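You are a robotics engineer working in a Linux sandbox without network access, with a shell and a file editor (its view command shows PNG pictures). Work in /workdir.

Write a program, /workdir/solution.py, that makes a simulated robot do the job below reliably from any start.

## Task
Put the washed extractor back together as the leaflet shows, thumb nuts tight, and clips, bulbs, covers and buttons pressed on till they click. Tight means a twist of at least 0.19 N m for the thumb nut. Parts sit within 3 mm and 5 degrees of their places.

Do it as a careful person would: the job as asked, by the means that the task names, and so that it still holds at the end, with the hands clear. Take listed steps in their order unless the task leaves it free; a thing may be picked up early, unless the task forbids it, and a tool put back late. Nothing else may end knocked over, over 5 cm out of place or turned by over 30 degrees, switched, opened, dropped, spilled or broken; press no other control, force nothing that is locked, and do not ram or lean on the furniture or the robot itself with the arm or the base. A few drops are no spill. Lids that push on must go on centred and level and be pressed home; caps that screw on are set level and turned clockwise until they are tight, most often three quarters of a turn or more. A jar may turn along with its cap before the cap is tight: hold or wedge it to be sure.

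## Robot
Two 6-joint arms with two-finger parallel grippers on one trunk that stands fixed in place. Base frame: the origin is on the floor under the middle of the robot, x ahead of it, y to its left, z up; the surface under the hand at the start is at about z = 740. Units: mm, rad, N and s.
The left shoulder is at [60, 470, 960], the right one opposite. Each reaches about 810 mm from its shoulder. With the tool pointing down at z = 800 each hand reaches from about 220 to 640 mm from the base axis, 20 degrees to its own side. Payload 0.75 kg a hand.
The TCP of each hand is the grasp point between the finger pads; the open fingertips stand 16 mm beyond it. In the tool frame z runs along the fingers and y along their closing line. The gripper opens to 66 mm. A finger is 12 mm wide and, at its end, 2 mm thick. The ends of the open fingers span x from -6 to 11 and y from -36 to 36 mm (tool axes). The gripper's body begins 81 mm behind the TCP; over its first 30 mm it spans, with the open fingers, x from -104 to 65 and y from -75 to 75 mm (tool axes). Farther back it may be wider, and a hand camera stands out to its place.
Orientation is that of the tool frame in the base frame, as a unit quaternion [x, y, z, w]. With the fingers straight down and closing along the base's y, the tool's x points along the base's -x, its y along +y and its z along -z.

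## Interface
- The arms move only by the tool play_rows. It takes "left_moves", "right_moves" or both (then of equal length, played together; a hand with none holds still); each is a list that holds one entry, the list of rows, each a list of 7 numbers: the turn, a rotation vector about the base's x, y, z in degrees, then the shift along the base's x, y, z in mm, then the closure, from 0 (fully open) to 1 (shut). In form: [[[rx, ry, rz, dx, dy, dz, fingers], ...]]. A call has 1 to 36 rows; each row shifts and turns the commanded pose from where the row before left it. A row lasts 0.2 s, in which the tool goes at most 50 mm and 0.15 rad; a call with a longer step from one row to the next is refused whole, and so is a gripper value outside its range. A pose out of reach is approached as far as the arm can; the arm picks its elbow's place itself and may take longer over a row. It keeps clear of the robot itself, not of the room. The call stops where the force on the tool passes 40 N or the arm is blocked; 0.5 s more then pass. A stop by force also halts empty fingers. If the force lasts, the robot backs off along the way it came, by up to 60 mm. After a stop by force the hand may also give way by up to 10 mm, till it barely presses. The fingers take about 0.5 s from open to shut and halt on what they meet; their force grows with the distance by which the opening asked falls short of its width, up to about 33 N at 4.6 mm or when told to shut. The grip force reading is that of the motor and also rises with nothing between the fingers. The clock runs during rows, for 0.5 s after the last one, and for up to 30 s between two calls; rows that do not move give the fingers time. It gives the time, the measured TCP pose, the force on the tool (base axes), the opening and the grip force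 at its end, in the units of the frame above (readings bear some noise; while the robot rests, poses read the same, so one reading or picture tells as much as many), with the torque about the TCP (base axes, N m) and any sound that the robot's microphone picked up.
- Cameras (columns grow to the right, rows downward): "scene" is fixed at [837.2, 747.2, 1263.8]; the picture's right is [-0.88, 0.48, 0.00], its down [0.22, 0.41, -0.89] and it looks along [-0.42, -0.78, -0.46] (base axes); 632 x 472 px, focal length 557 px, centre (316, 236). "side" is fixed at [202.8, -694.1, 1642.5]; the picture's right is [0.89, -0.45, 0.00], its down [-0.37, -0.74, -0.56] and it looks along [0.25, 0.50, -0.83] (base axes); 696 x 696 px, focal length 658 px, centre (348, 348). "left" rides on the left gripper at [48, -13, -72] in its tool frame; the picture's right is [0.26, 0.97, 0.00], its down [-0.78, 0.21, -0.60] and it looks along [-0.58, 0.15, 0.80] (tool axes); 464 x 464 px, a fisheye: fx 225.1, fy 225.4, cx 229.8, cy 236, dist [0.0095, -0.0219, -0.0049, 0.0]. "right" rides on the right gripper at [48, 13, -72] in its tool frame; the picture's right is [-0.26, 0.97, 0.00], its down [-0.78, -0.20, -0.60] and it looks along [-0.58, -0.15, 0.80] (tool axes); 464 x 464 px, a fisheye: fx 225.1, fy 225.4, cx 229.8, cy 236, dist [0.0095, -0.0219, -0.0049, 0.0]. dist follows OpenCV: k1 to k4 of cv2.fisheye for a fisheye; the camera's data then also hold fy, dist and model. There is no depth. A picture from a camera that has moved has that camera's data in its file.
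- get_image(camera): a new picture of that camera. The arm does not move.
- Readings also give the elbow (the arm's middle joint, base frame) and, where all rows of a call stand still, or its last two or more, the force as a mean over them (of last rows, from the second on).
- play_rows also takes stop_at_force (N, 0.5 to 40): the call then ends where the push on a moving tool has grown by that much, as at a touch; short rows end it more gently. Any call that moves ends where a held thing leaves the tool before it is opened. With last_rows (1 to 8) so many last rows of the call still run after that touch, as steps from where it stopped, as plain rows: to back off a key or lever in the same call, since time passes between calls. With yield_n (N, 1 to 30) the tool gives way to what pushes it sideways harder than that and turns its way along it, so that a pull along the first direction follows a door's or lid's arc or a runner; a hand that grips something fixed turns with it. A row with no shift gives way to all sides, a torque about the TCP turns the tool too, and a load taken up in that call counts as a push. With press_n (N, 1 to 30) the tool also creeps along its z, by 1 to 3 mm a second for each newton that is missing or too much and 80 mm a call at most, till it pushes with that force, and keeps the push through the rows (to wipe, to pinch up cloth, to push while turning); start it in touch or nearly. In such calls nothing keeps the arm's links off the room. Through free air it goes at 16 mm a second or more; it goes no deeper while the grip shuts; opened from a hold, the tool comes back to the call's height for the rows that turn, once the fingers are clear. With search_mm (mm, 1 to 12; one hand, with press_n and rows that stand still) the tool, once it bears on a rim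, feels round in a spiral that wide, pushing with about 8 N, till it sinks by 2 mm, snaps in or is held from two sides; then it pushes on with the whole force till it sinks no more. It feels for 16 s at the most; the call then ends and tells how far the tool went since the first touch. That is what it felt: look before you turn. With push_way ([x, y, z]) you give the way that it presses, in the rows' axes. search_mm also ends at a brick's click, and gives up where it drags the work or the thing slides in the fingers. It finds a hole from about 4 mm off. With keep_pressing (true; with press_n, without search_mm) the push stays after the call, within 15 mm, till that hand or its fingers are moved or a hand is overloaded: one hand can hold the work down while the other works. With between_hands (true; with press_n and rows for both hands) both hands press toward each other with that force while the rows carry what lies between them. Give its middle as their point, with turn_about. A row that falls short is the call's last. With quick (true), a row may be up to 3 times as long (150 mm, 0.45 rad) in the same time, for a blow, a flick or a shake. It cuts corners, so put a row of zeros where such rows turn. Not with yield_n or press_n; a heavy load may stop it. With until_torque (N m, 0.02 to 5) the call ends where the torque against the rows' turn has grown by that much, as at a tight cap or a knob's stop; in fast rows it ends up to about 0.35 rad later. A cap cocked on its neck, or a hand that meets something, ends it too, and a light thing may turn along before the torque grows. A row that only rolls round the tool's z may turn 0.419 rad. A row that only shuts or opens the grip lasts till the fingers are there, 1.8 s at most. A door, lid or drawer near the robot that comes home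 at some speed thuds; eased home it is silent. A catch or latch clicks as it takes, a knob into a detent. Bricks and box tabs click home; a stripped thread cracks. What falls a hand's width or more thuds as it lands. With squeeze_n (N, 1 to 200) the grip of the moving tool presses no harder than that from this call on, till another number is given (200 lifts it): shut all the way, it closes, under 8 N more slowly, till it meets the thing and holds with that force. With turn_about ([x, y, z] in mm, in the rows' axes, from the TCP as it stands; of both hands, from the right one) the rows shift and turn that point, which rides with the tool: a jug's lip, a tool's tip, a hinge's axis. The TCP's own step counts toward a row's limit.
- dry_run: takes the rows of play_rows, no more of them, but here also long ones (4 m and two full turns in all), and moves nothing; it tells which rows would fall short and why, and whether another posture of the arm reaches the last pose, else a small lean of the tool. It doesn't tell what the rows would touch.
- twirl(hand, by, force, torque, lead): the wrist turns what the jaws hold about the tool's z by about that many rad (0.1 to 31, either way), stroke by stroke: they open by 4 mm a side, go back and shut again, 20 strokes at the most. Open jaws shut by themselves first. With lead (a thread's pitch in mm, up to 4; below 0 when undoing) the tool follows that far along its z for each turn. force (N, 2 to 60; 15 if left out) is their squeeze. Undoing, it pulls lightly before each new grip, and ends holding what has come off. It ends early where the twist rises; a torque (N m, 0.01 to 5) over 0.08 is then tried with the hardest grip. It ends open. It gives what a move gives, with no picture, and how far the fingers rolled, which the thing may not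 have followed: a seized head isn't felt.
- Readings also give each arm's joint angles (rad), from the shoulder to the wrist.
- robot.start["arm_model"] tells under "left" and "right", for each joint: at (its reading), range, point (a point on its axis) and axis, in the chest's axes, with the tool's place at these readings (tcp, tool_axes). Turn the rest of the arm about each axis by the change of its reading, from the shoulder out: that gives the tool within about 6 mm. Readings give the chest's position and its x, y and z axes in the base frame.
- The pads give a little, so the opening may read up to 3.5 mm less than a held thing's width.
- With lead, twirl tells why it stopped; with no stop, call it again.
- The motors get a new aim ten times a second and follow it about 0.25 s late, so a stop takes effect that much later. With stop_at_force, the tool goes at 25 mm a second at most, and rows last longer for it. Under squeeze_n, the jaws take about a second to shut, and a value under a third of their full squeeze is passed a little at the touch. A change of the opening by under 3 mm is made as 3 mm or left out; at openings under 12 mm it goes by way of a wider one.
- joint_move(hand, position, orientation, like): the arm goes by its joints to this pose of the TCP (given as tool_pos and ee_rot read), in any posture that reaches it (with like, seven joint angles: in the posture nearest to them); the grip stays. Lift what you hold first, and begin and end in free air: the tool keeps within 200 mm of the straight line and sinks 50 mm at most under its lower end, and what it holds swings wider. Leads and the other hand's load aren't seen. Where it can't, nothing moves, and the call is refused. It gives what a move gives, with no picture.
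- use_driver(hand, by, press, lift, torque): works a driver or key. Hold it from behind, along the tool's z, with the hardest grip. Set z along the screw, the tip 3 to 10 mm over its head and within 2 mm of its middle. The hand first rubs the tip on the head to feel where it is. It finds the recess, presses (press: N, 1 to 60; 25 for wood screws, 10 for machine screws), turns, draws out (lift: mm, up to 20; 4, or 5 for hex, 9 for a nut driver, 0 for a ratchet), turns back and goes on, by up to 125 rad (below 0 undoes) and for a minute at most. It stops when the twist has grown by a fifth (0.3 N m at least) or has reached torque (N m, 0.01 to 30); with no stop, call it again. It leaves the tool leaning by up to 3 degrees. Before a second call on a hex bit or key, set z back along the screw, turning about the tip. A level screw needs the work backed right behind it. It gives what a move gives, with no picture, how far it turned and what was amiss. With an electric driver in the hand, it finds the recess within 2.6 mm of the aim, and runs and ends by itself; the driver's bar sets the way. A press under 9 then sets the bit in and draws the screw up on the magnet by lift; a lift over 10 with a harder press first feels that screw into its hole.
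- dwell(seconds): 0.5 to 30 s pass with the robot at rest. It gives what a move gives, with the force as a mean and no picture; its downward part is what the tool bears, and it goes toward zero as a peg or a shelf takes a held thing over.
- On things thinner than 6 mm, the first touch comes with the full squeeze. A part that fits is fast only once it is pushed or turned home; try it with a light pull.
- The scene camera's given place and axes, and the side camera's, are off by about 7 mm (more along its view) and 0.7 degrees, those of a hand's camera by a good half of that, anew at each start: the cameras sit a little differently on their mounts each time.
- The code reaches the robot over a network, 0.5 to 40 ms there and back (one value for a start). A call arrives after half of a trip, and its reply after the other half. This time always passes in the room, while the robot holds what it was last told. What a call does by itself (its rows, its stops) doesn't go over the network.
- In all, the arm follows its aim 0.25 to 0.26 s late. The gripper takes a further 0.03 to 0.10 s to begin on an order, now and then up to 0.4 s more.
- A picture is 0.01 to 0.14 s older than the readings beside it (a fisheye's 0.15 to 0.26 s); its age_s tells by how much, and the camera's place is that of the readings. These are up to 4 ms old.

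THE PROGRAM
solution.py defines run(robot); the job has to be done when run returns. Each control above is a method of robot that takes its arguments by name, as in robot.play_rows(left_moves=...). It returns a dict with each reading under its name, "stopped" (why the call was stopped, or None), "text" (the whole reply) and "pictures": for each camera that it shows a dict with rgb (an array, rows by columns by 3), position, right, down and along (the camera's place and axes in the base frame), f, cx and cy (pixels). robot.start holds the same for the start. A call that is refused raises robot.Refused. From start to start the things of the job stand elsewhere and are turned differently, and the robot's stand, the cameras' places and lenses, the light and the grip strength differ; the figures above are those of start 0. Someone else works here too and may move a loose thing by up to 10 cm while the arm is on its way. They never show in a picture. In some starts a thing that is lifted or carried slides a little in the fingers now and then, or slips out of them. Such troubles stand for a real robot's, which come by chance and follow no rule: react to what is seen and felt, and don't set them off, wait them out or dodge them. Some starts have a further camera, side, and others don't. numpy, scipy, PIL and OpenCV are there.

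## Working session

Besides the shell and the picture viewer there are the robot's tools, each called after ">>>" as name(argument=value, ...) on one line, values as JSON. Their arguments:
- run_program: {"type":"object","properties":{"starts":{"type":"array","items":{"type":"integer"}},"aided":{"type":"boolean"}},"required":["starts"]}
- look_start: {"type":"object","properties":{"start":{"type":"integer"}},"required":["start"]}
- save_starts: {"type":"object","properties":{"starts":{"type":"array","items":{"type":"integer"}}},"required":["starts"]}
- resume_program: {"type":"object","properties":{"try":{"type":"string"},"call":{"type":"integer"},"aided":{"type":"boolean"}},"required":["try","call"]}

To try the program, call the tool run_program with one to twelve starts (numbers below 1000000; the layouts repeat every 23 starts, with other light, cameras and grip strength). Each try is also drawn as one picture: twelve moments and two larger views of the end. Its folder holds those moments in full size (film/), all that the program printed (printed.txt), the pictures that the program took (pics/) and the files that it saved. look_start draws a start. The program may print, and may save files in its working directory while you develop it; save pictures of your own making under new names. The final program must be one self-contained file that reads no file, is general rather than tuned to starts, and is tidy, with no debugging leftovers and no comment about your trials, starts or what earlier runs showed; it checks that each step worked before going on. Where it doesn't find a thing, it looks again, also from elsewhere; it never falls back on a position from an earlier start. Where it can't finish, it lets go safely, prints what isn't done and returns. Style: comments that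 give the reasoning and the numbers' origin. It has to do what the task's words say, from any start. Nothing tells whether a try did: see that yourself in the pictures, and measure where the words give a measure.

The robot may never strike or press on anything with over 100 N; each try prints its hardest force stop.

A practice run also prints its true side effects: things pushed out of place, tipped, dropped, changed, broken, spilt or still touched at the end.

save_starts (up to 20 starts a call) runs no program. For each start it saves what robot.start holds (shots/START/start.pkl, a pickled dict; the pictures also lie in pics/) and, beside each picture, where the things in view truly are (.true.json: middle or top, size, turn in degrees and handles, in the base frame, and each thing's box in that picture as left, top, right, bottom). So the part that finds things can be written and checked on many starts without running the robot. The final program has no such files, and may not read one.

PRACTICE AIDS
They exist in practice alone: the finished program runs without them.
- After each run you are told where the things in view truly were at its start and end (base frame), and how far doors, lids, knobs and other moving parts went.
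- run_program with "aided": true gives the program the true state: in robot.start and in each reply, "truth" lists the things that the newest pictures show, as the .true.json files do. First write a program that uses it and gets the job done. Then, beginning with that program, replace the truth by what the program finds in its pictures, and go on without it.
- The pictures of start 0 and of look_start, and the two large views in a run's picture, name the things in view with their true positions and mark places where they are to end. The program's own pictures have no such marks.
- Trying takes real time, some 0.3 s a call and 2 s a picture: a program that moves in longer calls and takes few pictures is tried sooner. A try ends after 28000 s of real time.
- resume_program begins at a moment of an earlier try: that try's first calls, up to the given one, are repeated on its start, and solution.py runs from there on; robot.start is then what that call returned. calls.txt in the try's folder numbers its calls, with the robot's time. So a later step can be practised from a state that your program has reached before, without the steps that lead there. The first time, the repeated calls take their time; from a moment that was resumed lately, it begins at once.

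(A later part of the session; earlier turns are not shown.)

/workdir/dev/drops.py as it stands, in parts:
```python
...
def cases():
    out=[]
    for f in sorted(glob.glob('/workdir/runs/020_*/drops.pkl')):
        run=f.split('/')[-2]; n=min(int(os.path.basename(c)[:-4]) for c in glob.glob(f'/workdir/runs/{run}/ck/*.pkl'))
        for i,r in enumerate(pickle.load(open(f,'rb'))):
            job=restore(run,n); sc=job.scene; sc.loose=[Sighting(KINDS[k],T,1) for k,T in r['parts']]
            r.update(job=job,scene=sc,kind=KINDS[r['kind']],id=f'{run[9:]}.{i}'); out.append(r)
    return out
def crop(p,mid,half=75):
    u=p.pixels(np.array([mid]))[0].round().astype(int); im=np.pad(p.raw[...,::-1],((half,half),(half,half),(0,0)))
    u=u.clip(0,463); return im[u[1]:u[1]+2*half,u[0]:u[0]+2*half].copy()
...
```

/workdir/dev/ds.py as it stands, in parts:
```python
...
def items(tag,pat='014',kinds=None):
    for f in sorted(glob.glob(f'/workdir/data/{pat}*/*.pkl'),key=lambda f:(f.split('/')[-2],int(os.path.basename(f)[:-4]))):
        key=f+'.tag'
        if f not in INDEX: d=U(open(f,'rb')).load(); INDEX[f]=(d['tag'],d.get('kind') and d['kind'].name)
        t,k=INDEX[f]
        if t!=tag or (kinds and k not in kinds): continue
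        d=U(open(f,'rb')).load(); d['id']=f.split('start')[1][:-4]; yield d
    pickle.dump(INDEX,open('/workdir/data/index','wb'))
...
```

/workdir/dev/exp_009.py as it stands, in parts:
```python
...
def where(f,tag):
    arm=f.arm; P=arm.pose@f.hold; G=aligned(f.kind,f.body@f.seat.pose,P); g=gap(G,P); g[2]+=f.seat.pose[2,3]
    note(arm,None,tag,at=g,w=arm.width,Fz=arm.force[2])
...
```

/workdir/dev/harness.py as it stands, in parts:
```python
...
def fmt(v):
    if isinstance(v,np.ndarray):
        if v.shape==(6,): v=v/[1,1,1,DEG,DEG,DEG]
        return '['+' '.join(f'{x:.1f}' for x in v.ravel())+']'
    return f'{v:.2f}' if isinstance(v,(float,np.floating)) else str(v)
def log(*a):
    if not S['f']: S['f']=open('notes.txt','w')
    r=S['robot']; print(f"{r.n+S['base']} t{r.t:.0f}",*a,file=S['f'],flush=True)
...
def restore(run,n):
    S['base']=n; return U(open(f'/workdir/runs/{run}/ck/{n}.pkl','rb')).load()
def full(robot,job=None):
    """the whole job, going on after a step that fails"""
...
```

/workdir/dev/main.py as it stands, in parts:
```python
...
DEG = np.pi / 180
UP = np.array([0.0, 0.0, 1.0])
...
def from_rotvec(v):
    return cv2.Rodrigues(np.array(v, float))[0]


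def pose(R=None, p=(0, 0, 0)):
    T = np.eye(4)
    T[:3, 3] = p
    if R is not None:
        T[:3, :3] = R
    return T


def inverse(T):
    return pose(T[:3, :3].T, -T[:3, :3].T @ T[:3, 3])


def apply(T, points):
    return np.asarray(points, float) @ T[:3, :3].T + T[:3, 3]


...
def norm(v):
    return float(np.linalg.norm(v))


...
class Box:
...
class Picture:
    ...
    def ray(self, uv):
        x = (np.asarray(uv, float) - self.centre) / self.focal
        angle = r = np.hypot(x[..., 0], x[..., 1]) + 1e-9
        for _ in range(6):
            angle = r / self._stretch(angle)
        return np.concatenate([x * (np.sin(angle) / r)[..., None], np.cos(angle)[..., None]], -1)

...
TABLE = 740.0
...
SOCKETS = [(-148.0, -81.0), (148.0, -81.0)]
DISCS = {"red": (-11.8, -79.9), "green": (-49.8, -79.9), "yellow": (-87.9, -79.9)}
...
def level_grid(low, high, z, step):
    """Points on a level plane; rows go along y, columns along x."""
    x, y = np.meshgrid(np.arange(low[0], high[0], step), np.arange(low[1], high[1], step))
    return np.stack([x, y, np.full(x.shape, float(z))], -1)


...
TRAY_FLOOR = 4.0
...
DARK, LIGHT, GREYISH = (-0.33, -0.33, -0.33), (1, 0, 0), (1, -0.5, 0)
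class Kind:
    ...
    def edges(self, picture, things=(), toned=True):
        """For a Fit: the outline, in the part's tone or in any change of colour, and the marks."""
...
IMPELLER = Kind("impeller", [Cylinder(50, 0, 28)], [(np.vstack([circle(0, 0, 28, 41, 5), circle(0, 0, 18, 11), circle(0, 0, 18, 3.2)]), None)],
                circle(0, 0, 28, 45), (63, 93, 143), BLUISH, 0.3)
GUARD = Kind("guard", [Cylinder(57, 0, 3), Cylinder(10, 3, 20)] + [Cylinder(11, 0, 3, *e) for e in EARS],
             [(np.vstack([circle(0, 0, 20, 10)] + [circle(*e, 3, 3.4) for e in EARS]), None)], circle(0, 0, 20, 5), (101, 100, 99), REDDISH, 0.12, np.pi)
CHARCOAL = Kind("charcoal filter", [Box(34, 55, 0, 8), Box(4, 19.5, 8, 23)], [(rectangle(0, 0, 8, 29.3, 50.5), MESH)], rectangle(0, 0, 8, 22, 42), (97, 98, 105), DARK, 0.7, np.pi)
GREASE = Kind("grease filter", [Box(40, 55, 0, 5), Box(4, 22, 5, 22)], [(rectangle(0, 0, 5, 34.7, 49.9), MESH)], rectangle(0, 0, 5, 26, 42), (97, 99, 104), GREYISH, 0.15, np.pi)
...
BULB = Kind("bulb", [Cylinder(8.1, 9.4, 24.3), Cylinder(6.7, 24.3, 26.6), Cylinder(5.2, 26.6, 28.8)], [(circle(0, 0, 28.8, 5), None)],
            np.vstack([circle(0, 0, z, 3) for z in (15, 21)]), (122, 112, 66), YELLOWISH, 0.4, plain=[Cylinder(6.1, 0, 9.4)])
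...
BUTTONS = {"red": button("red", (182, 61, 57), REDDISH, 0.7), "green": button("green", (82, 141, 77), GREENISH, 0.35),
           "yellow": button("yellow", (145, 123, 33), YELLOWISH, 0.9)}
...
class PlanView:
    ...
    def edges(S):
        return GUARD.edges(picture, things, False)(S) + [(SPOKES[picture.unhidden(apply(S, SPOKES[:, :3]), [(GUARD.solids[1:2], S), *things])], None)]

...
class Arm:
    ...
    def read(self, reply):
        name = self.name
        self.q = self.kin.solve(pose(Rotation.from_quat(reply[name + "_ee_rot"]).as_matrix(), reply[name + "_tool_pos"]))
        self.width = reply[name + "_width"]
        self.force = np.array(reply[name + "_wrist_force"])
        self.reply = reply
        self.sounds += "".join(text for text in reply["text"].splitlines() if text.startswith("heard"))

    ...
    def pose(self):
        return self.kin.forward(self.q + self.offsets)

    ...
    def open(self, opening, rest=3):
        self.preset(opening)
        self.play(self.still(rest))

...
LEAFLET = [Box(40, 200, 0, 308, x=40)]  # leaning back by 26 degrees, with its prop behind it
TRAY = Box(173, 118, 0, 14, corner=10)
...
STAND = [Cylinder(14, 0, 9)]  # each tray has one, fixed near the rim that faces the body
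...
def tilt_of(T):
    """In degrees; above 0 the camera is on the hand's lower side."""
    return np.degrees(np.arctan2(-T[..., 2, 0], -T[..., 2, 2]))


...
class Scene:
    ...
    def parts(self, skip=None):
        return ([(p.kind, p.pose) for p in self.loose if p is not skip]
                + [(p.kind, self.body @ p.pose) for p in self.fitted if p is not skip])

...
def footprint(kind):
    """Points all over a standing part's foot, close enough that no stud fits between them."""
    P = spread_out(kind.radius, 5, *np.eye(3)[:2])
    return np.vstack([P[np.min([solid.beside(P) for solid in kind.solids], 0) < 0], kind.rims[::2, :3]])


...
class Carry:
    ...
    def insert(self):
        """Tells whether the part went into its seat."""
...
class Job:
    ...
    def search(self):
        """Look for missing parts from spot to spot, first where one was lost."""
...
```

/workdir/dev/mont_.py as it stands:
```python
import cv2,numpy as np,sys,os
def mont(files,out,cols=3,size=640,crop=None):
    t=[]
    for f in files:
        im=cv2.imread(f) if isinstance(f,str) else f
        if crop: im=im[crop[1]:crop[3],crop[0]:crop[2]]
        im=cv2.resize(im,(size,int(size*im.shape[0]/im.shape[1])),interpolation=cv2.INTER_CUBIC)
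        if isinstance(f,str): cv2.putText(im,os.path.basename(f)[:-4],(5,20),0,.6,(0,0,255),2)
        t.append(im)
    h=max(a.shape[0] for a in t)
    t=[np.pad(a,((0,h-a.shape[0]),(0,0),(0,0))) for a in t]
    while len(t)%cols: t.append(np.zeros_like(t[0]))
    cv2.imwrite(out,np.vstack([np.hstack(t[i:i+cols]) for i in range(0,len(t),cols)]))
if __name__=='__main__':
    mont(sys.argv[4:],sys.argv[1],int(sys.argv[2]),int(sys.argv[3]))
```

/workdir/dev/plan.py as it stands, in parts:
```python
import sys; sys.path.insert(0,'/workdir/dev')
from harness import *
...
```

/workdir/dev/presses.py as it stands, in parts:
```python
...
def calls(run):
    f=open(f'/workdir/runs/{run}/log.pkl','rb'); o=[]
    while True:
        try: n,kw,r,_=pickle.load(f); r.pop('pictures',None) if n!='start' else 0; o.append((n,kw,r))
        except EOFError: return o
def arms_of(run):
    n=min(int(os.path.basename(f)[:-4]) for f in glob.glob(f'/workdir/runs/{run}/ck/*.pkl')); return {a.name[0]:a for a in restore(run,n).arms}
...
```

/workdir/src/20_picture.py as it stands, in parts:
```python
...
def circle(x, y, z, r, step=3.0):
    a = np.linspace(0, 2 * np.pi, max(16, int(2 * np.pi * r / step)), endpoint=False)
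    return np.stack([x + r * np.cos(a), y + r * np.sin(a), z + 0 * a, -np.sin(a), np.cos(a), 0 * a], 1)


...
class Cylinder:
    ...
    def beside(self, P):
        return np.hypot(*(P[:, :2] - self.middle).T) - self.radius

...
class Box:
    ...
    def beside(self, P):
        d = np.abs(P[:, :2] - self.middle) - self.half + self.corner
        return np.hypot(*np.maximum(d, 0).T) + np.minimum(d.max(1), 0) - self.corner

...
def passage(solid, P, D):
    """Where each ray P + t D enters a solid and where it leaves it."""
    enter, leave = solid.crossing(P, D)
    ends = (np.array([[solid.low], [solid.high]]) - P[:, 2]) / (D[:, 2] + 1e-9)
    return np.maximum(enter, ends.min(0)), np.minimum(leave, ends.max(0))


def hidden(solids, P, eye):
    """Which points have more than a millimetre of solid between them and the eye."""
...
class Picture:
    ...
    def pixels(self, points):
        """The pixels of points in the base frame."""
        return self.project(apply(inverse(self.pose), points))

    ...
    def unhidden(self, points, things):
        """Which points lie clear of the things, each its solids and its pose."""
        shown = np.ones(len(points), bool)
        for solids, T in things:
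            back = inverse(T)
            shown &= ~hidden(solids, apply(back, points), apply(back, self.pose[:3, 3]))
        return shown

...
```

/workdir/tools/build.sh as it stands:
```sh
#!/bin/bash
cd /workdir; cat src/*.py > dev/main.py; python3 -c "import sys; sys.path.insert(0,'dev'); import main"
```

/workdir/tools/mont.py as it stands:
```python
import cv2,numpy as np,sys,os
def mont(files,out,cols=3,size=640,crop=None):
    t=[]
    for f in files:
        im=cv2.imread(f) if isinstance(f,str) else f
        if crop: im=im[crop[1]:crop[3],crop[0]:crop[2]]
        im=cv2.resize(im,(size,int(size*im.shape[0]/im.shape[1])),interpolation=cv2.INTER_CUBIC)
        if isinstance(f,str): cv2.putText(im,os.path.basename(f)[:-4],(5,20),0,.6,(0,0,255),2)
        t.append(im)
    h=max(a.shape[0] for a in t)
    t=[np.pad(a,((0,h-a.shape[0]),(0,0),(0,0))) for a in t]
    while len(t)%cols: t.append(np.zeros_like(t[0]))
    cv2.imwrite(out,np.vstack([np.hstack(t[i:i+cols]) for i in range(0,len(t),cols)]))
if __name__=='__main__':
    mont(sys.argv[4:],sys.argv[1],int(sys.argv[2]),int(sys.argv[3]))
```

View /workdir/v/m1.png

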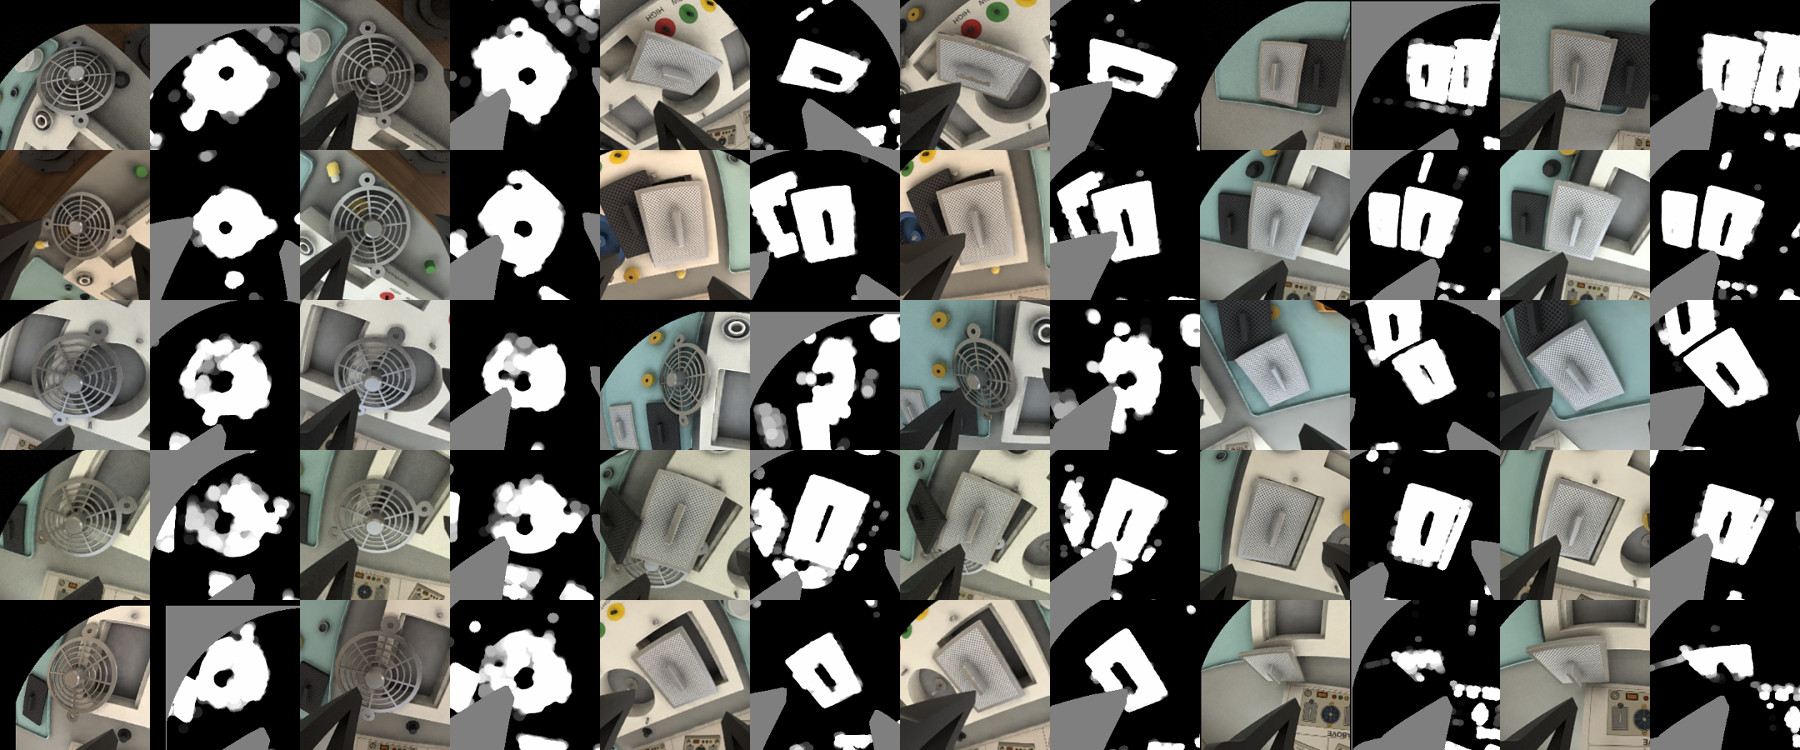

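```bash
cd /workdir && cat > src/73_fallen.py <<'E'
# ----------------------------------------------------------------------------------------------
# Parts that have fallen: they may lie on the body or in it, on their side, or lean on something
# ----------------------------------------------------------------------------------------------

# Where a part looks as `resemblance` asks, and what of it hides that.
PATCHES = {GREASE: ([Box(35.5, 50.5, 3, 5)], GREASE.solids[1:]), GUARD: (GUARD.solids[:1] + GUARD.solids[2:], GUARD.solids[1:2]), BULB: (BULB.toned, BULB.plain)}
MESHED = (GUARD, GREASE, CHARCOAL, IMPELLER)


def resemblance(picture, kind):
    """For each pixel, from -1 to 1: whether it looks like the part. A grey part is told by its
    mesh or its bars, which a closing and an opening wipe out, while they leave plain edges alone."""
    colour = (np.exp(picture.logs) - 15).clip(1) / picture.cast
    dark = (2.5 * (2.1 - colour.mean(2) / picture.black)).clip(-1, 1)
    if kind in (GUARD, GREASE):
        size, least = (7, 0.09) if kind is GREASE else (13, 0.17)
        light, (disc, wider) = np.log(picture.raw.mean(2, dtype=np.float32) + 15), (cv2.getStructuringElement(cv2.MORPH_ELLIPSE, (n, n)) for n in (size, size + 4))
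        ripple = cv2.morphologyEx(light, cv2.MORPH_CLOSE, disc) - cv2.morphologyEx(light, cv2.MORPH_OPEN, disc)
        ripple = cv2.morphologyEx(cv2.blur(ripple, (3, 3)), cv2.MORPH_OPEN, wider)
        return np.minimum(3 * np.log(ripple / least + 1e-6), 1 if kind is GUARD else -dark).clip(-1, 1)
    off = np.linalg.norm(300 * colour / colour.sum(2, keepdims=True) - kind.colour, axis=2) / (7 + 0.2 * norm(kind.colour - 100))
    return np.minimum(dark, 4 - off).clip(-1) if kind.tone is DARK else (2 * (1.7 - off)).clip(-1, 1)


def lookalikes(scene, kind):
    """The known things that could be taken for the part."""
    marks = [Cylinder(14, -1, 1, *place) for colour, place in DISCS.items() if BUTTONS[colour].tone is kind.tone]
    marks += [Cylinder(18, 0, 9, *place) for place in SOCKETS if kind.tone is DARK or kind is GUARD]
    stands = [(STAND, pose(p=spot)) for spot in scene.ground.stands if kind.tone is DARK]
    return [(marks, scene.body), *stands] + [(other.solids, T) for other, T in scene.parts() if other.tone is kind.tone or kind in (GUARD, GREASE) and other in MESHED]


class Relief:
    """How high all that is known reaches, over each spot of the table."""
    STEP, CORNER, CEILING = 2.0, np.array([180, -800]), TABLE + 300

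    def __init__(self, scene):
        grid, obstacles = level_grid(self.CORNER, (900, 800), self.CEILING, self.STEP), scene.obstacles()
        P = grid.reshape(-1, 3)
        top = np.full(len(P), TABLE)
        for T in scene.ground.trays:
            top[TRAY.beside(apply(inverse(T), P)) < 0] += TRAY_FLOOR
        for (solids, hollows, back), low, high in zip(obstacles.things, obstacles.low, obstacles.high):
            near = np.flatnonzero(((P > low - 1) & (P < high + 1))[:, :2].all(1))
            own = apply(back, P[near])
            fall = np.min([np.where(np.less(*ends), ends[0], np.inf) for ends in (passage(s, own, 0 * own - back[:3, 2]) for s in solids)], 0)
            for hollow in hollows:
                fall = np.where(hollow.beside(own) < 0, np.maximum(fall, own[:, 2] - hollow.low), fall)
            top[near] = np.maximum(top[near], self.CEILING - fall)
        self.top = top.reshape(grid.shape[:2])

    def at(self, P):
        column, row = np.moveaxis(np.round((P[..., :2] - self.CORNER) / self.STEP).astype(int), -1, 0)
        return self.top[row.clip(0, self.top.shape[0] - 1), column.clip(0, self.top.shape[1] - 1)]

    def met_by(self, eye, rays):
        """Where rays from the eye come down."""
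        P = eye + rays * (TABLE - eye[2]) / rays[:, 2:]
        for z in np.arange(TABLE + 1, TABLE + 110, 1.5):
            higher = eye + rays * (z - eye[2]) / rays[:, 2:]
            under = self.at(higher) > z
            P[under] = higher[under]
        return P


class Traces:
    """Every other pixel of a picture: where its ray comes down, and how it votes on whether it
    shows the part. What can't be told from the part has no vote."""

    def __init__(self, picture, kind, scene, relief):
        uv = np.stack(np.meshgrid(*(np.arange(0, n, 2) for n in picture.raw.shape[1::-1])), -1)
        self.eye, rays = picture.pose[:3, 3], picture.ray(uv) @ picture.pose[:3, :3].T
        counts = (picture.free[::2, ::2] > 0) & (rays[..., 2] < -0.45)
        self.ends = np.zeros(rays.shape)
        self.ends[counts] = P = relief.met_by(self.eye, rays[counts])
        on_table = (P[:, 0] > scene.ground.front - 25) & (relief.at(P) < TABLE + 100) & picture.unhidden(P + 3 * rays[counts], [(LEAFLET, scene.leaflet)])
        doubtful = np.zeros(counts.shape, np.uint8)
        doubtful[counts] = ~picture.unhidden(P + 30 * rays[counts], lookalikes(scene, kind))
        counts[counts] = on_table
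        self.votes = counts * resemblance(picture, kind)[::2, ::2]
        self.votes[(cv2.dilate(doubtful, np.ones((5, 5))) > 0) & (self.votes > 0)] = 0
        self.areas = (2 / picture.focal[0] * np.linalg.norm(self.ends - self.eye, axis=2)) ** 2  # of each, square to its ray

    def blots(self, kind):
        """The middles of the patches that may be the part, the likeliest first."""
        size = 3 if kind.radius < 25 else 5
        count, labels = cv2.connectedComponents(cv2.morphologyEx((self.votes > 0.3).astype(np.uint8), cv2.MORPH_OPEN, np.ones((size, size))))
        shares = np.bincount(labels.ravel(), self.areas.ravel(), count) / (2.2 * kind.radius ** 2)
        likely = sorted((i for i in range(1, count) if 0.2 < shares[i] < 6), key=lambda i: abs(np.log(shares[i])))
        return [np.median(self.ends[labels == i], 0) for i in likely]

    def near(self, place, span):
        """Some hundred rays that pass a place: their ends, the eye, and their votes by the area they stand for."""
        rays = self.ends - self.eye
        passing = np.linalg.norm(np.cross(place - self.eye, rays), axis=2) < span * np.linalg.norm(rays, axis=2)
        every = int(np.sqrt(passing.sum() / 700)) + 1
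        chosen = (passing & (self.votes != 0))[::every, ::every]
        ends, votes = self.ends[::every, ::every][chosen], self.votes[::every, ::every][chosen]
        return ends, 0 * ends + self.eye, votes * every ** 2 * self.areas[passing].mean() if passing.any() else votes


def match_outline(kind, traces, relief, place, base):
    """The resting pose near a place, leaning from a base turn, that covers most of the votes for
    the part and fewest of those against it. Found by breeding from the best of a crowd."""
    random, span = np.random.default_rng(0), kind.radius
    ends, eyes, votes = (np.concatenate(x) for x in zip(*(some.near(place, 1.5 * span + 12) for some in traces)))
    patch, blank = PATCHES.get(kind, (kind.solids, []))
    points = (np.vstack([footprint(kind) * [0.94, 0.94, 1], kind.rims[kind.rims[:, 2] > 0, :3][::4] * [0.94, 0.94, 1]]) - kind.height / 2 * UP) @ base.T

    def poses(crowd):
        R = (Rotation.from_rotvec(crowd[:, 2:5] * [1, 1, 0]) * Rotation.from_rotvec(crowd[:, 2:5] * UP)).as_matrix()
        middle = place * [1, 1, 0] + crowd[:, :3] * [1, 1, 0]
        P = points @ R.transpose(0, 2, 1)
        middle[:, 2] = (relief.at(P + middle[:, None]) - P[..., 2]).max(1)
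        return R @ base, middle

    def scores(crowd):
        R, middle = poses(crowd)
        P, E = (((X - middle[:, None]) @ R + kind.height / 2 * UP).reshape(-1, 3) for X in (ends, eyes))
        covered = (hidden(patch, P, E) & ~hidden(blank, P, E)).reshape(len(crowd), -1)
        toppling = middle[:, 2] - poses(crowd * [1, 1, 0, 0, 1])[1][:, 2]  # level, it would lie so much lower
        return covered @ votes / (2.2 * span ** 2 * len(traces)) - 0.01 * toppling.clip(0) - 0.15 * np.hypot(*crowd[:, 2:4].T)

    spread = np.array([0.35 * span + 4, 0.35 * span + 4, 0.3, 0.3, 1.5])
    crowd = random.normal(0, spread, (500, 5))
    worth = scores(crowd)
    for share in np.geomspace(0.6, 0.03, 22):
        kept = np.argsort(-worth)[:int(12 + 50 * share)]
        young = crowd[random.choice(kept, 120)] + random.normal(0, share * spread * [1, 1, 1, 1, 0.4], (120, 5))
        young = young[np.hypot(*young[:, 2:4].T) < 48 * DEG]
        crowd, worth = np.vstack([crowd[kept], young]), np.r_[worth[kept], scores(young)]
    (R,), (middle,) = poses(crowd[[worth.argmax()]])
    return pose(R, middle - kind.height / 2 * R[:, 2]), worth.max()


E
cat > /tmp/fal.py <<'E'
import sys; sys.path.insert(0,'/workdir/dev')
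from drops import *
from multiprocessing import Pool
C=[r for r in cases() if r['truth'] and r['views'] and r['truth']['tilt']<60 and (r['truth']['tilt']>3 or r['truth']['centre'][2]-r['kind'].height/2>748)]
def one(i):
    r=C[i]; t=r['truth']; k=r['kind']; sc=r['scene']; t0=time.time(); rel=Relief(sc); t1=time.time()
    tr=[Traces(p,k,sc,rel) for p in [r['first']]+r['views']]; t2=time.time()
    B=tr[0].blots(k); d=[norm((b-t['centre'])[:2]) for b in B]
    s=f"{r['id']:6} {k.name[:8]:8} t{t['tilt']:<3} blots {np.round(d[:4])}"
    if not B or min(d)>60: return s,None
    b=B[int(np.argmin(d))]; ims=[]
    for use in (tr[:1],tr):
        T,w=match_outline(k,use,rel,b,np.eye(3)); s+=f" | w{w:.2f} d={fmt(apply(T,(0,0,k.height/2))-t['centre'])} t{np.degrees(np.arccos(T[2,2])):.0f}"
    p=r['views'][1]; q=copy.copy(p); q.raw=p.raw.copy()
    for E,_ in k.edges(p)(T):
        for u in p.pixels(apply(T,E[:,:3])): cv2.circle(q.raw,tuple(u.round().astype(int)),0,(255,0,0),-1)
    im=cv2.resize(crop(q,t['centre'],110 if k.radius>40 else 60),(230,230)); cv2.putText(im,r['id'],(2,14),0,.5,(0,0,255),1)
    return s+f" {t1-t0:.1f} {t2-t1:.1f} {time.time()-t2:.1f}s",im
with Pool(2) as P_: R=P_.map(one,range(len(C)))
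print('\n'.join(s for s,_ in R)); mont([im for _,im in R if im is not None],'/workdir/v/m1.png',8,230)
E
sed -i 's/crowd\[:, 2:5\] \* \[1, 1, 0\]/crowd[:, 2:] * [1, 1, 0]/; s/crowd\[:, 2:5\] \* UP/crowd[:, 2:] * UP/' src/73_fallen.py
bash tools/build.sh; time python3 /tmp/fal.py
```

```text
103.1  guard    t30  blots [13.] | w0.90 d=[-3.1 3.3 19.8] t13 | w4.47 d=[0.1 2.4 5.2] t27 0.3 0.4 2.9s
103.3  charcoal t7   blots [13.] | w0.97 d=[-8.8 10.3 6.8] t2 | w0.90 d=[-2.5 3.0 5.1] t2 0.3 0.3 2.3s
103.4  grease f t20  blots [4.] | w0.77 d=[0.2 1.7 -0.0] t16 | w0.70 d=[1.1 1.0 -1.5] t16 0.3 0.3 2.2s
103.6  charcoal t19  blots [  7. 242.] | w0.64 d=[-2.3 -1.1 6.6] t7 | w0.91 d=[-2.5 0.8 8.2] t5 0.3 0.3 2.9s
103.7  grease f t8   blots [6.] | w0.68 d=[-2.0 5.1 6.4] t1 | w0.66 d=[-0.4 -0.5 5.2] t3 0.3 0.3 2.2s
103.9  clip     t0   blots [102. 220.   5. 208.] | w2.03 d=[-2.8 1.1 1.4] t3 | w1.78 d=[-2.2 1.2 1.2] t0 0.3 0.4 1.3s
105.0  thumb nu t0   blots [10.] | w2.41 d=[2.8 2.8 1.1] t1 | w2.44 d=[3.0 2.6 1.3] t3 0.3 0.4 1.1s
105.1  impeller t0   blots [6.] | w1.44 d=[3.0 2.1 0.6] t0 | w1.31 d=[4.6 1.4 0.7] t0 0.3 0.3 1.4s
105.2  guard    t29  blots [15.] | w0.91 d=[1.4 5.8 16.3] t12 | w3.86 d=[0.3 0.7 -0.3] t30 0.3 0.4 2.6s
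105.3  charcoal t0   blots [  7. 238.] | w1.08 d=[2.5 1.4 1.1] t0 | w1.23 d=[2.5 2.0 1.2] t0 0.3 0.3 2.4s
105.4  grease f t9   blots [13.] | w0.76 d=[2.3 2.7 0.2] t4 | w0.66 d=[3.4 2.7 0.5] t5 0.3 0.3 2.9s
105.5  thumb nu t10  blots [  9. 338. 265.] | w1.56 d=[3.3 2.3 4.5] t3 | w1.60 d=[4.3 2.0 2.8] t14 0.3 0.4 1.4s
105.6  grease f t0   blots [15.] | w0.96 d=[6.1 1.3 0.9] t1 | w0.96 d=[6.3 1.2 0.7] t0 0.3 0.3 2.8s
105.9  clip     t0   blots [369.   5. 207. 278.] | w1.50 d=[1.0 1.5 3.3] t10 | w1.36 d=[1.7 1.7 1.2] t1 0.3 0.4 1.3s
110.1  impeller t0   blots [18.] | w1.54 d=[7.9 1.2 1.7] t0 | w1.91 d=[6.6 1.2 2.3] t1 0.3 0.3 1.5s
110.2  guard    t0   blots [22.] | w0.78 d=[11.2 3.8 2.2] t1 | w0.68 d=[10.8 5.0 1.8] t0 0.3 0.4 3.2s
110.4  charcoal t8   blots [9.] | w0.95 d=[9.7 2.0 -1.0] t0 | w0.97 d=[5.6 0.7 -1.1] t1 0.3 0.3 2.7s
110.5  thumb nu t0   blots [10.] | w1.82 d=[7.3 -1.5 1.6] t4 | w1.69 d=[7.3 -0.8 1.3] t1 0.3 0.4 0.9s
92.1   impeller t0   blots [13.] | w2.32 d=[2.9 1.7 0.4] t6 | w2.15 d=[3.0 2.4 0.3] t4 0.3 0.3 1.5s
92.2   guard    t29  blots [3.] | w0.52 d=[1.3 -1.7 1.1] t29 | w0.54 d=[3.9 1.6 3.4] t26 0.3 0.4 3.1s
92.6   thumb nu t0   blots [13.] | w2.12 d=[4.8 2.4 2.4] t0 | w1.24 d=[4.5 2.5 2.5] t1 0.3 0.4 0.8s
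92.7   charcoal t18  blots [10.] | w1.13 d=[1.1 6.6 4.8] t1 | w1.03 d=[0.8 5.1 3.3] t10 0.3 0.3 2.5s
92.8   grease f t11  blots [13.] | w0.67 d=[6.1 2.9 1.8] t10 | w0.66 d=[5.3 3.2 1.7] t11 0.3 0.3 2.5s
92.10  grease c t40  blots [260.  40.] | w0.30 d=[5.9 1.4 0.2] t3 | w0.42 d=[4.6 1.9 0.4] t2 0.3 0.4 2.3s
93.1   impeller t1   blots [8.] | w2.17 d=[-1.9 0.4 0.7] t0 | w2.07 d=[-1.8 -0.3 0.7] t0 0.3 0.3 1.4s
93.2   guard    t0   blots [8.] | w0.74 d=[-5.3 -2.0 0.2] t0 | w0.80 d=[-1.2 1.0 0.5] t1 0.3 0.4 3.2s
93.3   thumb nu t0   blots [12.] | w1.81 d=[-3.0 -0.6 1.5] t6 | w1.96 d=[-2.7 -1.6 0.7] t1 0.3 0.4 1.9s
93.4   charcoal t40  blots [6.] | w0.83 d=[-10.8 15.4 18.2] t6 | w0.80 d=[-6.0 -0.7 0.4] t38 0.3 0.4 2.4s
93.5   grease f t11  blots [21.] | w0.56 d=[0.9 1.1 -6.8] t0 | w3.81 d=[3.8 -6.0 13.7] t24 0.3 0.4 1.9s
95.1   impeller t40  blots [13.] | w1.46 d=[1.3 1.4 0.5] t38 | w1.51 d=[1.4 1.5 0.1] t38 0.3 0.3 1.6s
95.3   thumb nu t0   blots [7.] | w2.15 d=[3.0 0.3 0.5] t0 | w1.99 d=[2.5 1.0 0.7] t1 0.3 0.4 1.1s
95.4   charcoal t17  blots [6.] | w1.15 d=[1.1 1.7 10.9] t6 | w1.02 d=[1.2 0.9 11.2] t6 0.3 0.4 2.9s
95.5   grease f t12  blots []
95.6   thumb nu t0   blots [3.] | w1.80 d=[2.1 0.2 0.5] t0 | w1.63 d=[2.3 0.3 0.7] t1 0.3 0.4 1.0s
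95.7   charcoal t12  blots []
95.10  grease c t0   blots [3.] | w0.74 d=[4.7 2.9 -0.7] t0 | w0.60 d=[4.0 2.7 0.2] t2 0.3 0.3 2.0s
97.2   guard    t0   blots [11.] | w0.93 d=[1.5 0.2 2.3] t0 | w0.84 d=[1.1 0.5 2.4] t0 0.3 0.4 3.5s
97.4   charcoal t7   blots [3.] | w0.86 d=[-1.6 4.6 5.5] t3 | w0.91 d=[0.5 2.8 5.4] t5 0.3 0.3 2.9s
97.5   grease f t0   blots [9.] | w0.91 d=[1.8 0.8 3.0] t3 | w0.87 d=[2.6 0.1 2.6] t0 0.3 0.3 2.7s
97.10  grease c t9   blots [  7. 238.] | w0.75 d=[1.0 3.4 0.5] t11 | w0.75 d=[1.3 1.9 2.6] t4 0.3 0.4 2.1s
99.1   impeller t35  blots [16.] | w1.61 d=[-3.6 -0.6 10.7] t13 | w1.72 d=[-4.5 1.2 1.7] t33 0.3 0.3 1.5s
99.3   charcoal t0   blots [  7. 120.] | w1.05 d=[-6.4 -2.0 24.5] t5 | w0.93 d=[-10.3 0.7 11.0] t12 0.3 0.3 2.4s
99.4   grease f t38  blots [25.] | w0.16 d=[-10.1 0.2 6.7] t44 | w0.27 d=[-3.9 -0.2 1.9] t40 0.3 0.3 2.2s
99.5   thumb nu t39  blots [2.] | w1.75 d=[-7.3 3.1 16.5] t8 | w1.57 d=[-3.5 0.2 -2.3] t5 0.3 0.4 0.8s
real	1m4.823s
user	1m52.332s
sys	0m2.751s
```

View /workdir/v/m1.png

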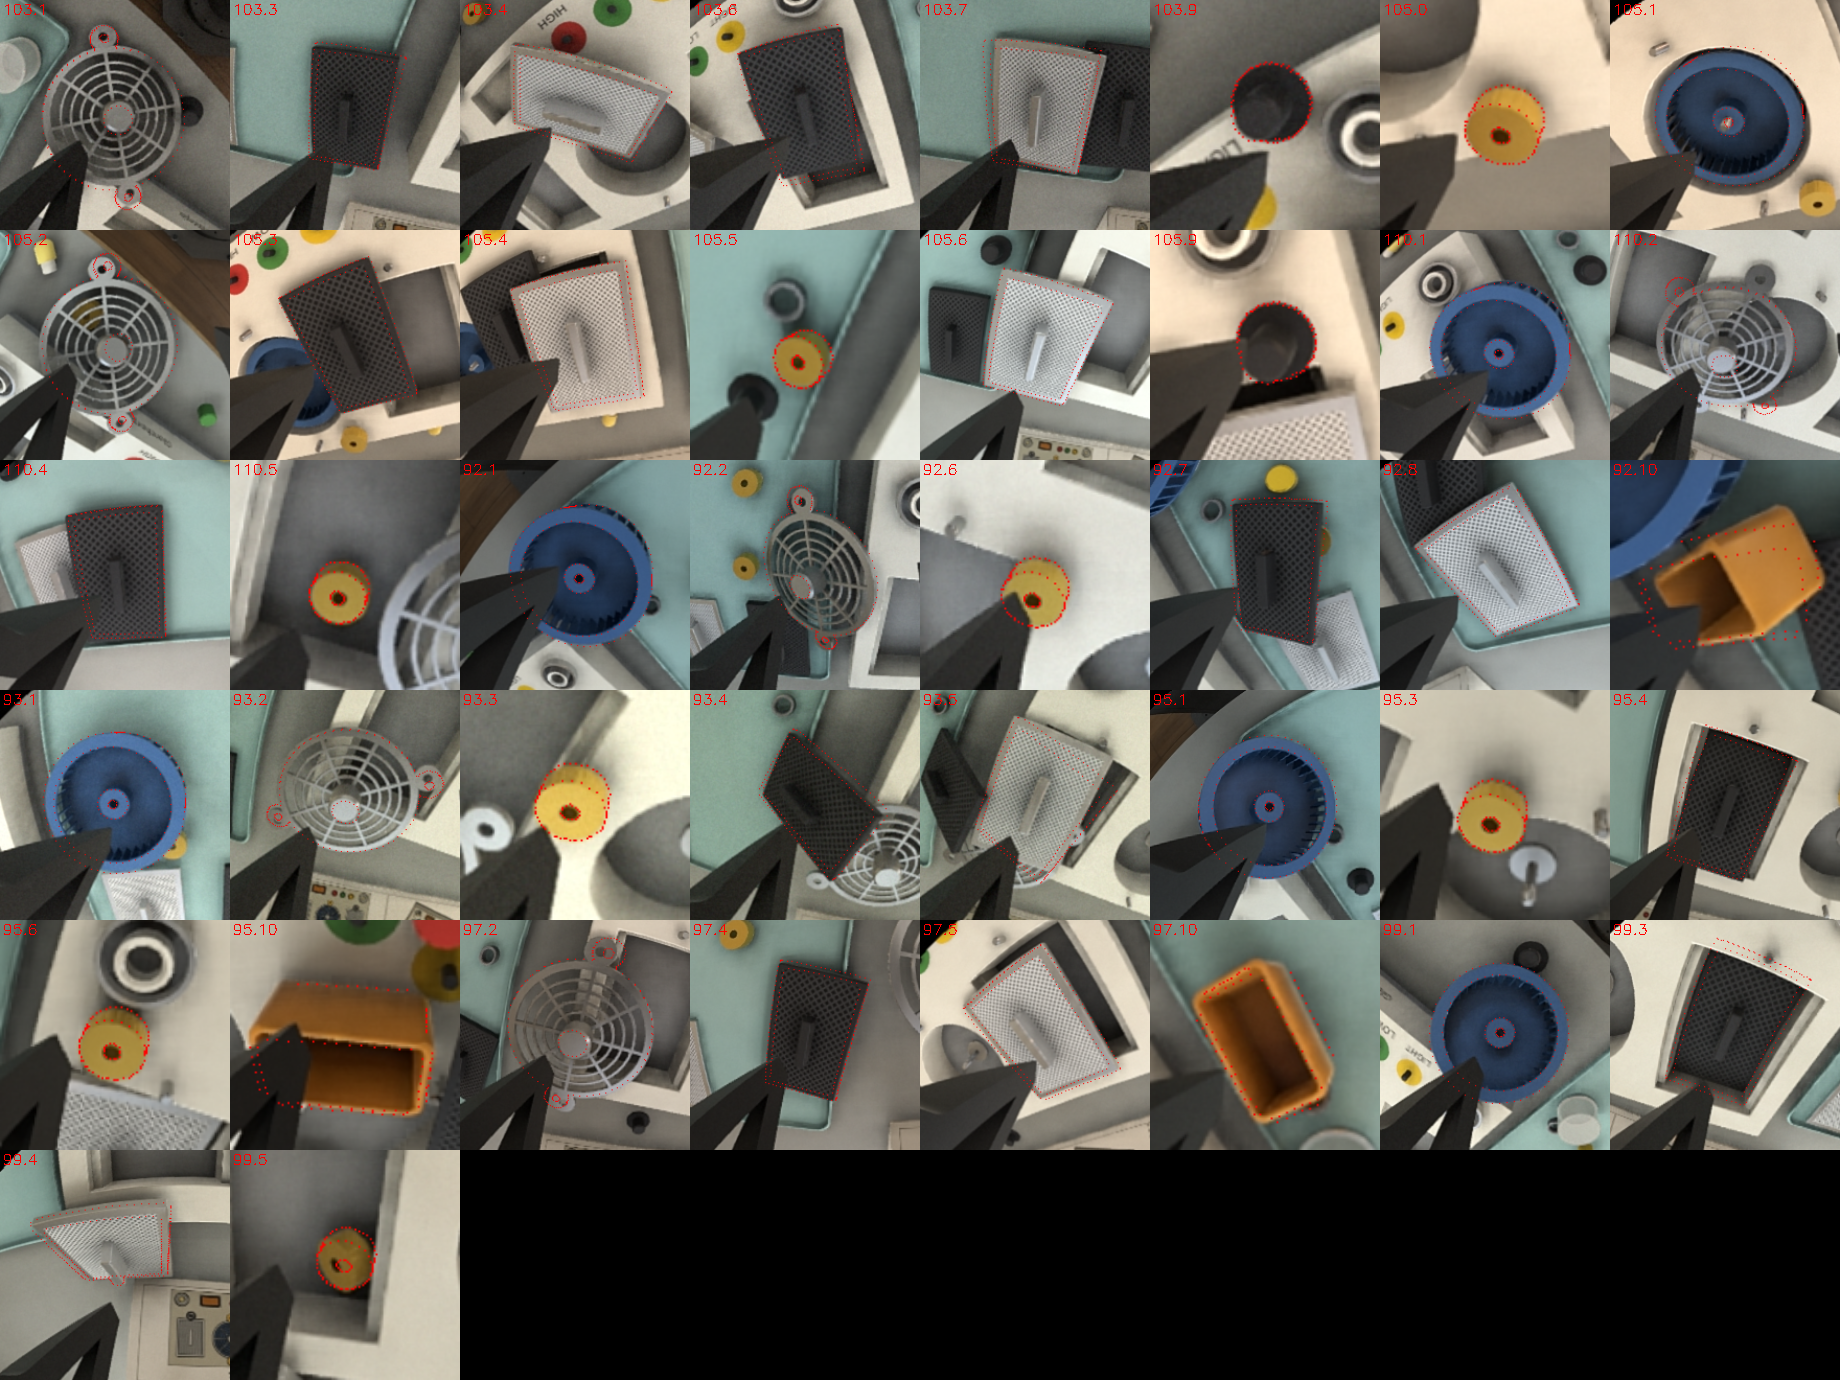

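```bash
cd /workdir && cat > /tmp/btn.py <<'E'
import sys; sys.path.insert(0,'/workdir/dev')
from drops import *
ims=[]
for r in cases():
    if 'button' in r['kind'].name:
        for p in [r['first']]+r['views'][:1]:
            m=resemblance(p,r['kind'])*p.free>0.3
            n,lab,st,ce=cv2.connectedComponentsWithStats(cv2.morphologyEx(m.astype(np.uint8),cv2.MORPH_OPEN,np.ones((5,5))))
            for i in np.argsort(-st[1:,4])[:2]+1:
                u=ce[i].round().astype(int); im=np.pad(p.raw[...,::-1],((30,30),(30,30),(0,0)))[u[1]:u[1]+60,u[0]:u[0]+60]
                im=cv2.resize(im,(160,160),interpolation=cv2.INTER_CUBIC); cv2.putText(im,r['id'],(2,14),0,.5,(0,0,255),1); ims.append(im)
mont(ims,'/workdir/v/m1.png',8,160)
E
python3 /tmp/btn.py
```

```text
(no output)
```

View /workdir/v/m1.png

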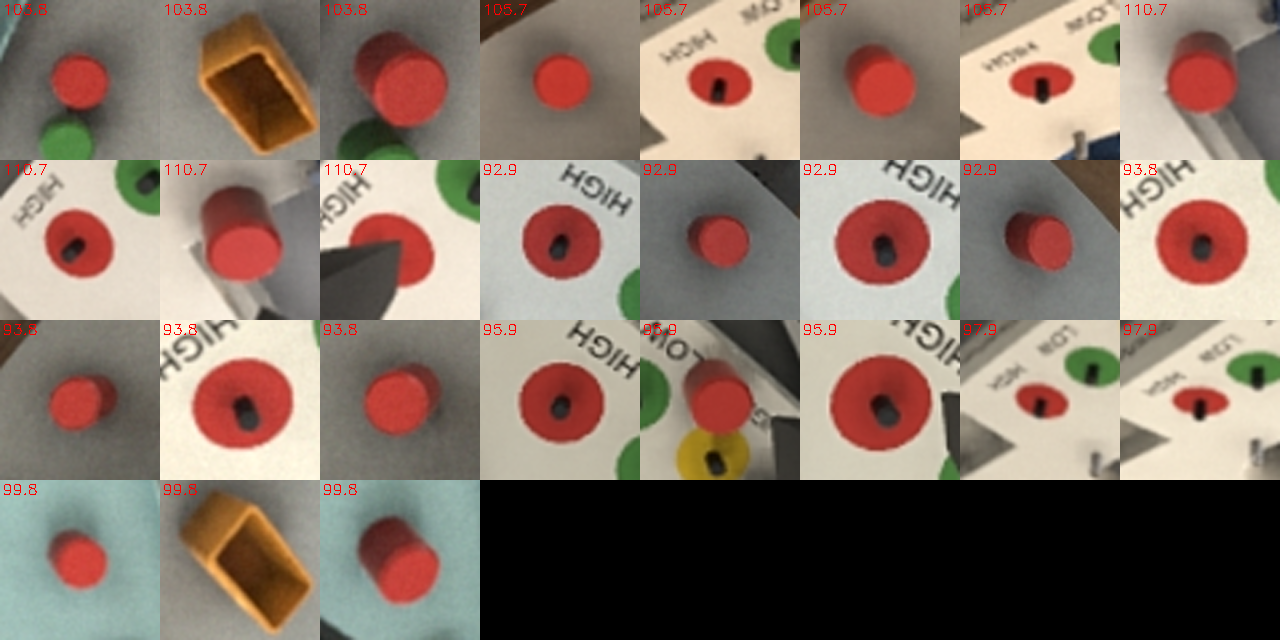

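```bash
cd /workdir && cat > /tmp/cov2.py <<'E'
import sys; sys.path.insert(0,'/workdir/dev')
from presses import *
import re
rows=[]
for d in sorted(glob.glob('/workdir/runs/01[67]_*')+glob.glob('/workdir/runs/022_*')):
    run=os.path.basename(d); L=calls(run); A=arms_of(run); on=None
    n=min(int(os.path.basename(f)[:-4]) for f in glob.glob(d+'/ck/*.pkl')); B=restore(run,n).scene.body[:3,:3]
    for l in open(d+'/notes.txt'):
        w=l.split(); g=lambda k:np.array(re.search(k+r'=\[([^\]]*)\]',l)[1].split(),float)
        if ' MOVE ' in l: on=dict(kind=w[5] if w[4]!='thumb' and len(w)>5 and '=' not in w[5] else w[4],arm=w[2],lows=[],slid=np.zeros(6),run=run[9:]) if 'to=seat' in l else None
        if not on: continue
        if ' sight ' in l and 'off' not in on: on['slid']+=g('slid')
        if ' offered ' in l and 'off' not in on:
            a=A[on['arm']]; a.read(L[int(w[0])][2]); on['R']=a.pose[:3,:3].T@B; on['off']=on['R']@(g('at')*[1,1,0]); on['t']=tilt_of(a.pose)
        if ' lower ' in l: on['lows'].append(g('at'))
        if ' relaxed ' in l and 'R' in on and 'rel' not in on: on['rel']=on['R']@(g('at')*[1,1,0]); on['z']=g('at')[2]
        if ' inspect ' in l and 'rel' in on: on['ins']=on['R']@(g('at')*[1,1,0]); on['iz']=g('at')[2]; rows.append(on); on=None
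for k in ('cover','bulb','clip','button'):
  for arm in 'lr':
    R=[r for r in rows if r['kind']==k and r['arm']==arm and abs(r['t'])<10]
    m=lambda key:fmt(np.mean([r[key] for r in R],0)[:3])+'±'+fmt(np.std([r[key] for r in R],0)[:3])
    print(k,arm,len(R),'off',m('off'),'rel',m('rel'),'ins',m('ins'),'slid',m('slid'),'z',np.mean([r['z'] for r in R]).round(1),np.mean([r['iz'] for r in R]).round(1))
for r in rows:
    if r['kind']=='cover' and len(r['lows'])>2: print(r['run'],r['arm'],[fmt((r['R']@(x*[1,1,0]))[:2])+str(x[2]) for x in r['lows']],'rel',fmt(r['rel'][:2]),r['z'],'slid',fmt(r['slid']*[1,1,1,DEG,DEG,DEG]))
E
python3 /tmp/cov2.py 2>&1 | sed "s/'//g" | cut -c1-200; python3 tools/mont.py v/m1.png 3 620 runs/022_start111/o/121[58]_sight.jpg runs/022_start111/o/1233_inspect.jpg runs/022_start111/o/1269_inspect.jpg  runs/022_start111/o/128[26]_sight.jpg
```

```text
Traceback (most recent call last):
  File "/tmp/cov2.py", line 12, in <module>
    if  sight  in l and off not in on: on[slid]+=g(slid)
                                                       ~^^^^^^^^
  File "/tmp/cov2.py", line 9, in <lambda>
    w=l.split(); g=lambda k:np.array(re.search(k+r=\[([^\]]*)\],l)[1].split(),float)
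                                     ~~~~~~~~~~~~~~~~~~~~~~~~~~~~~~~^^^
TypeError: NoneType object is not subscriptable
```

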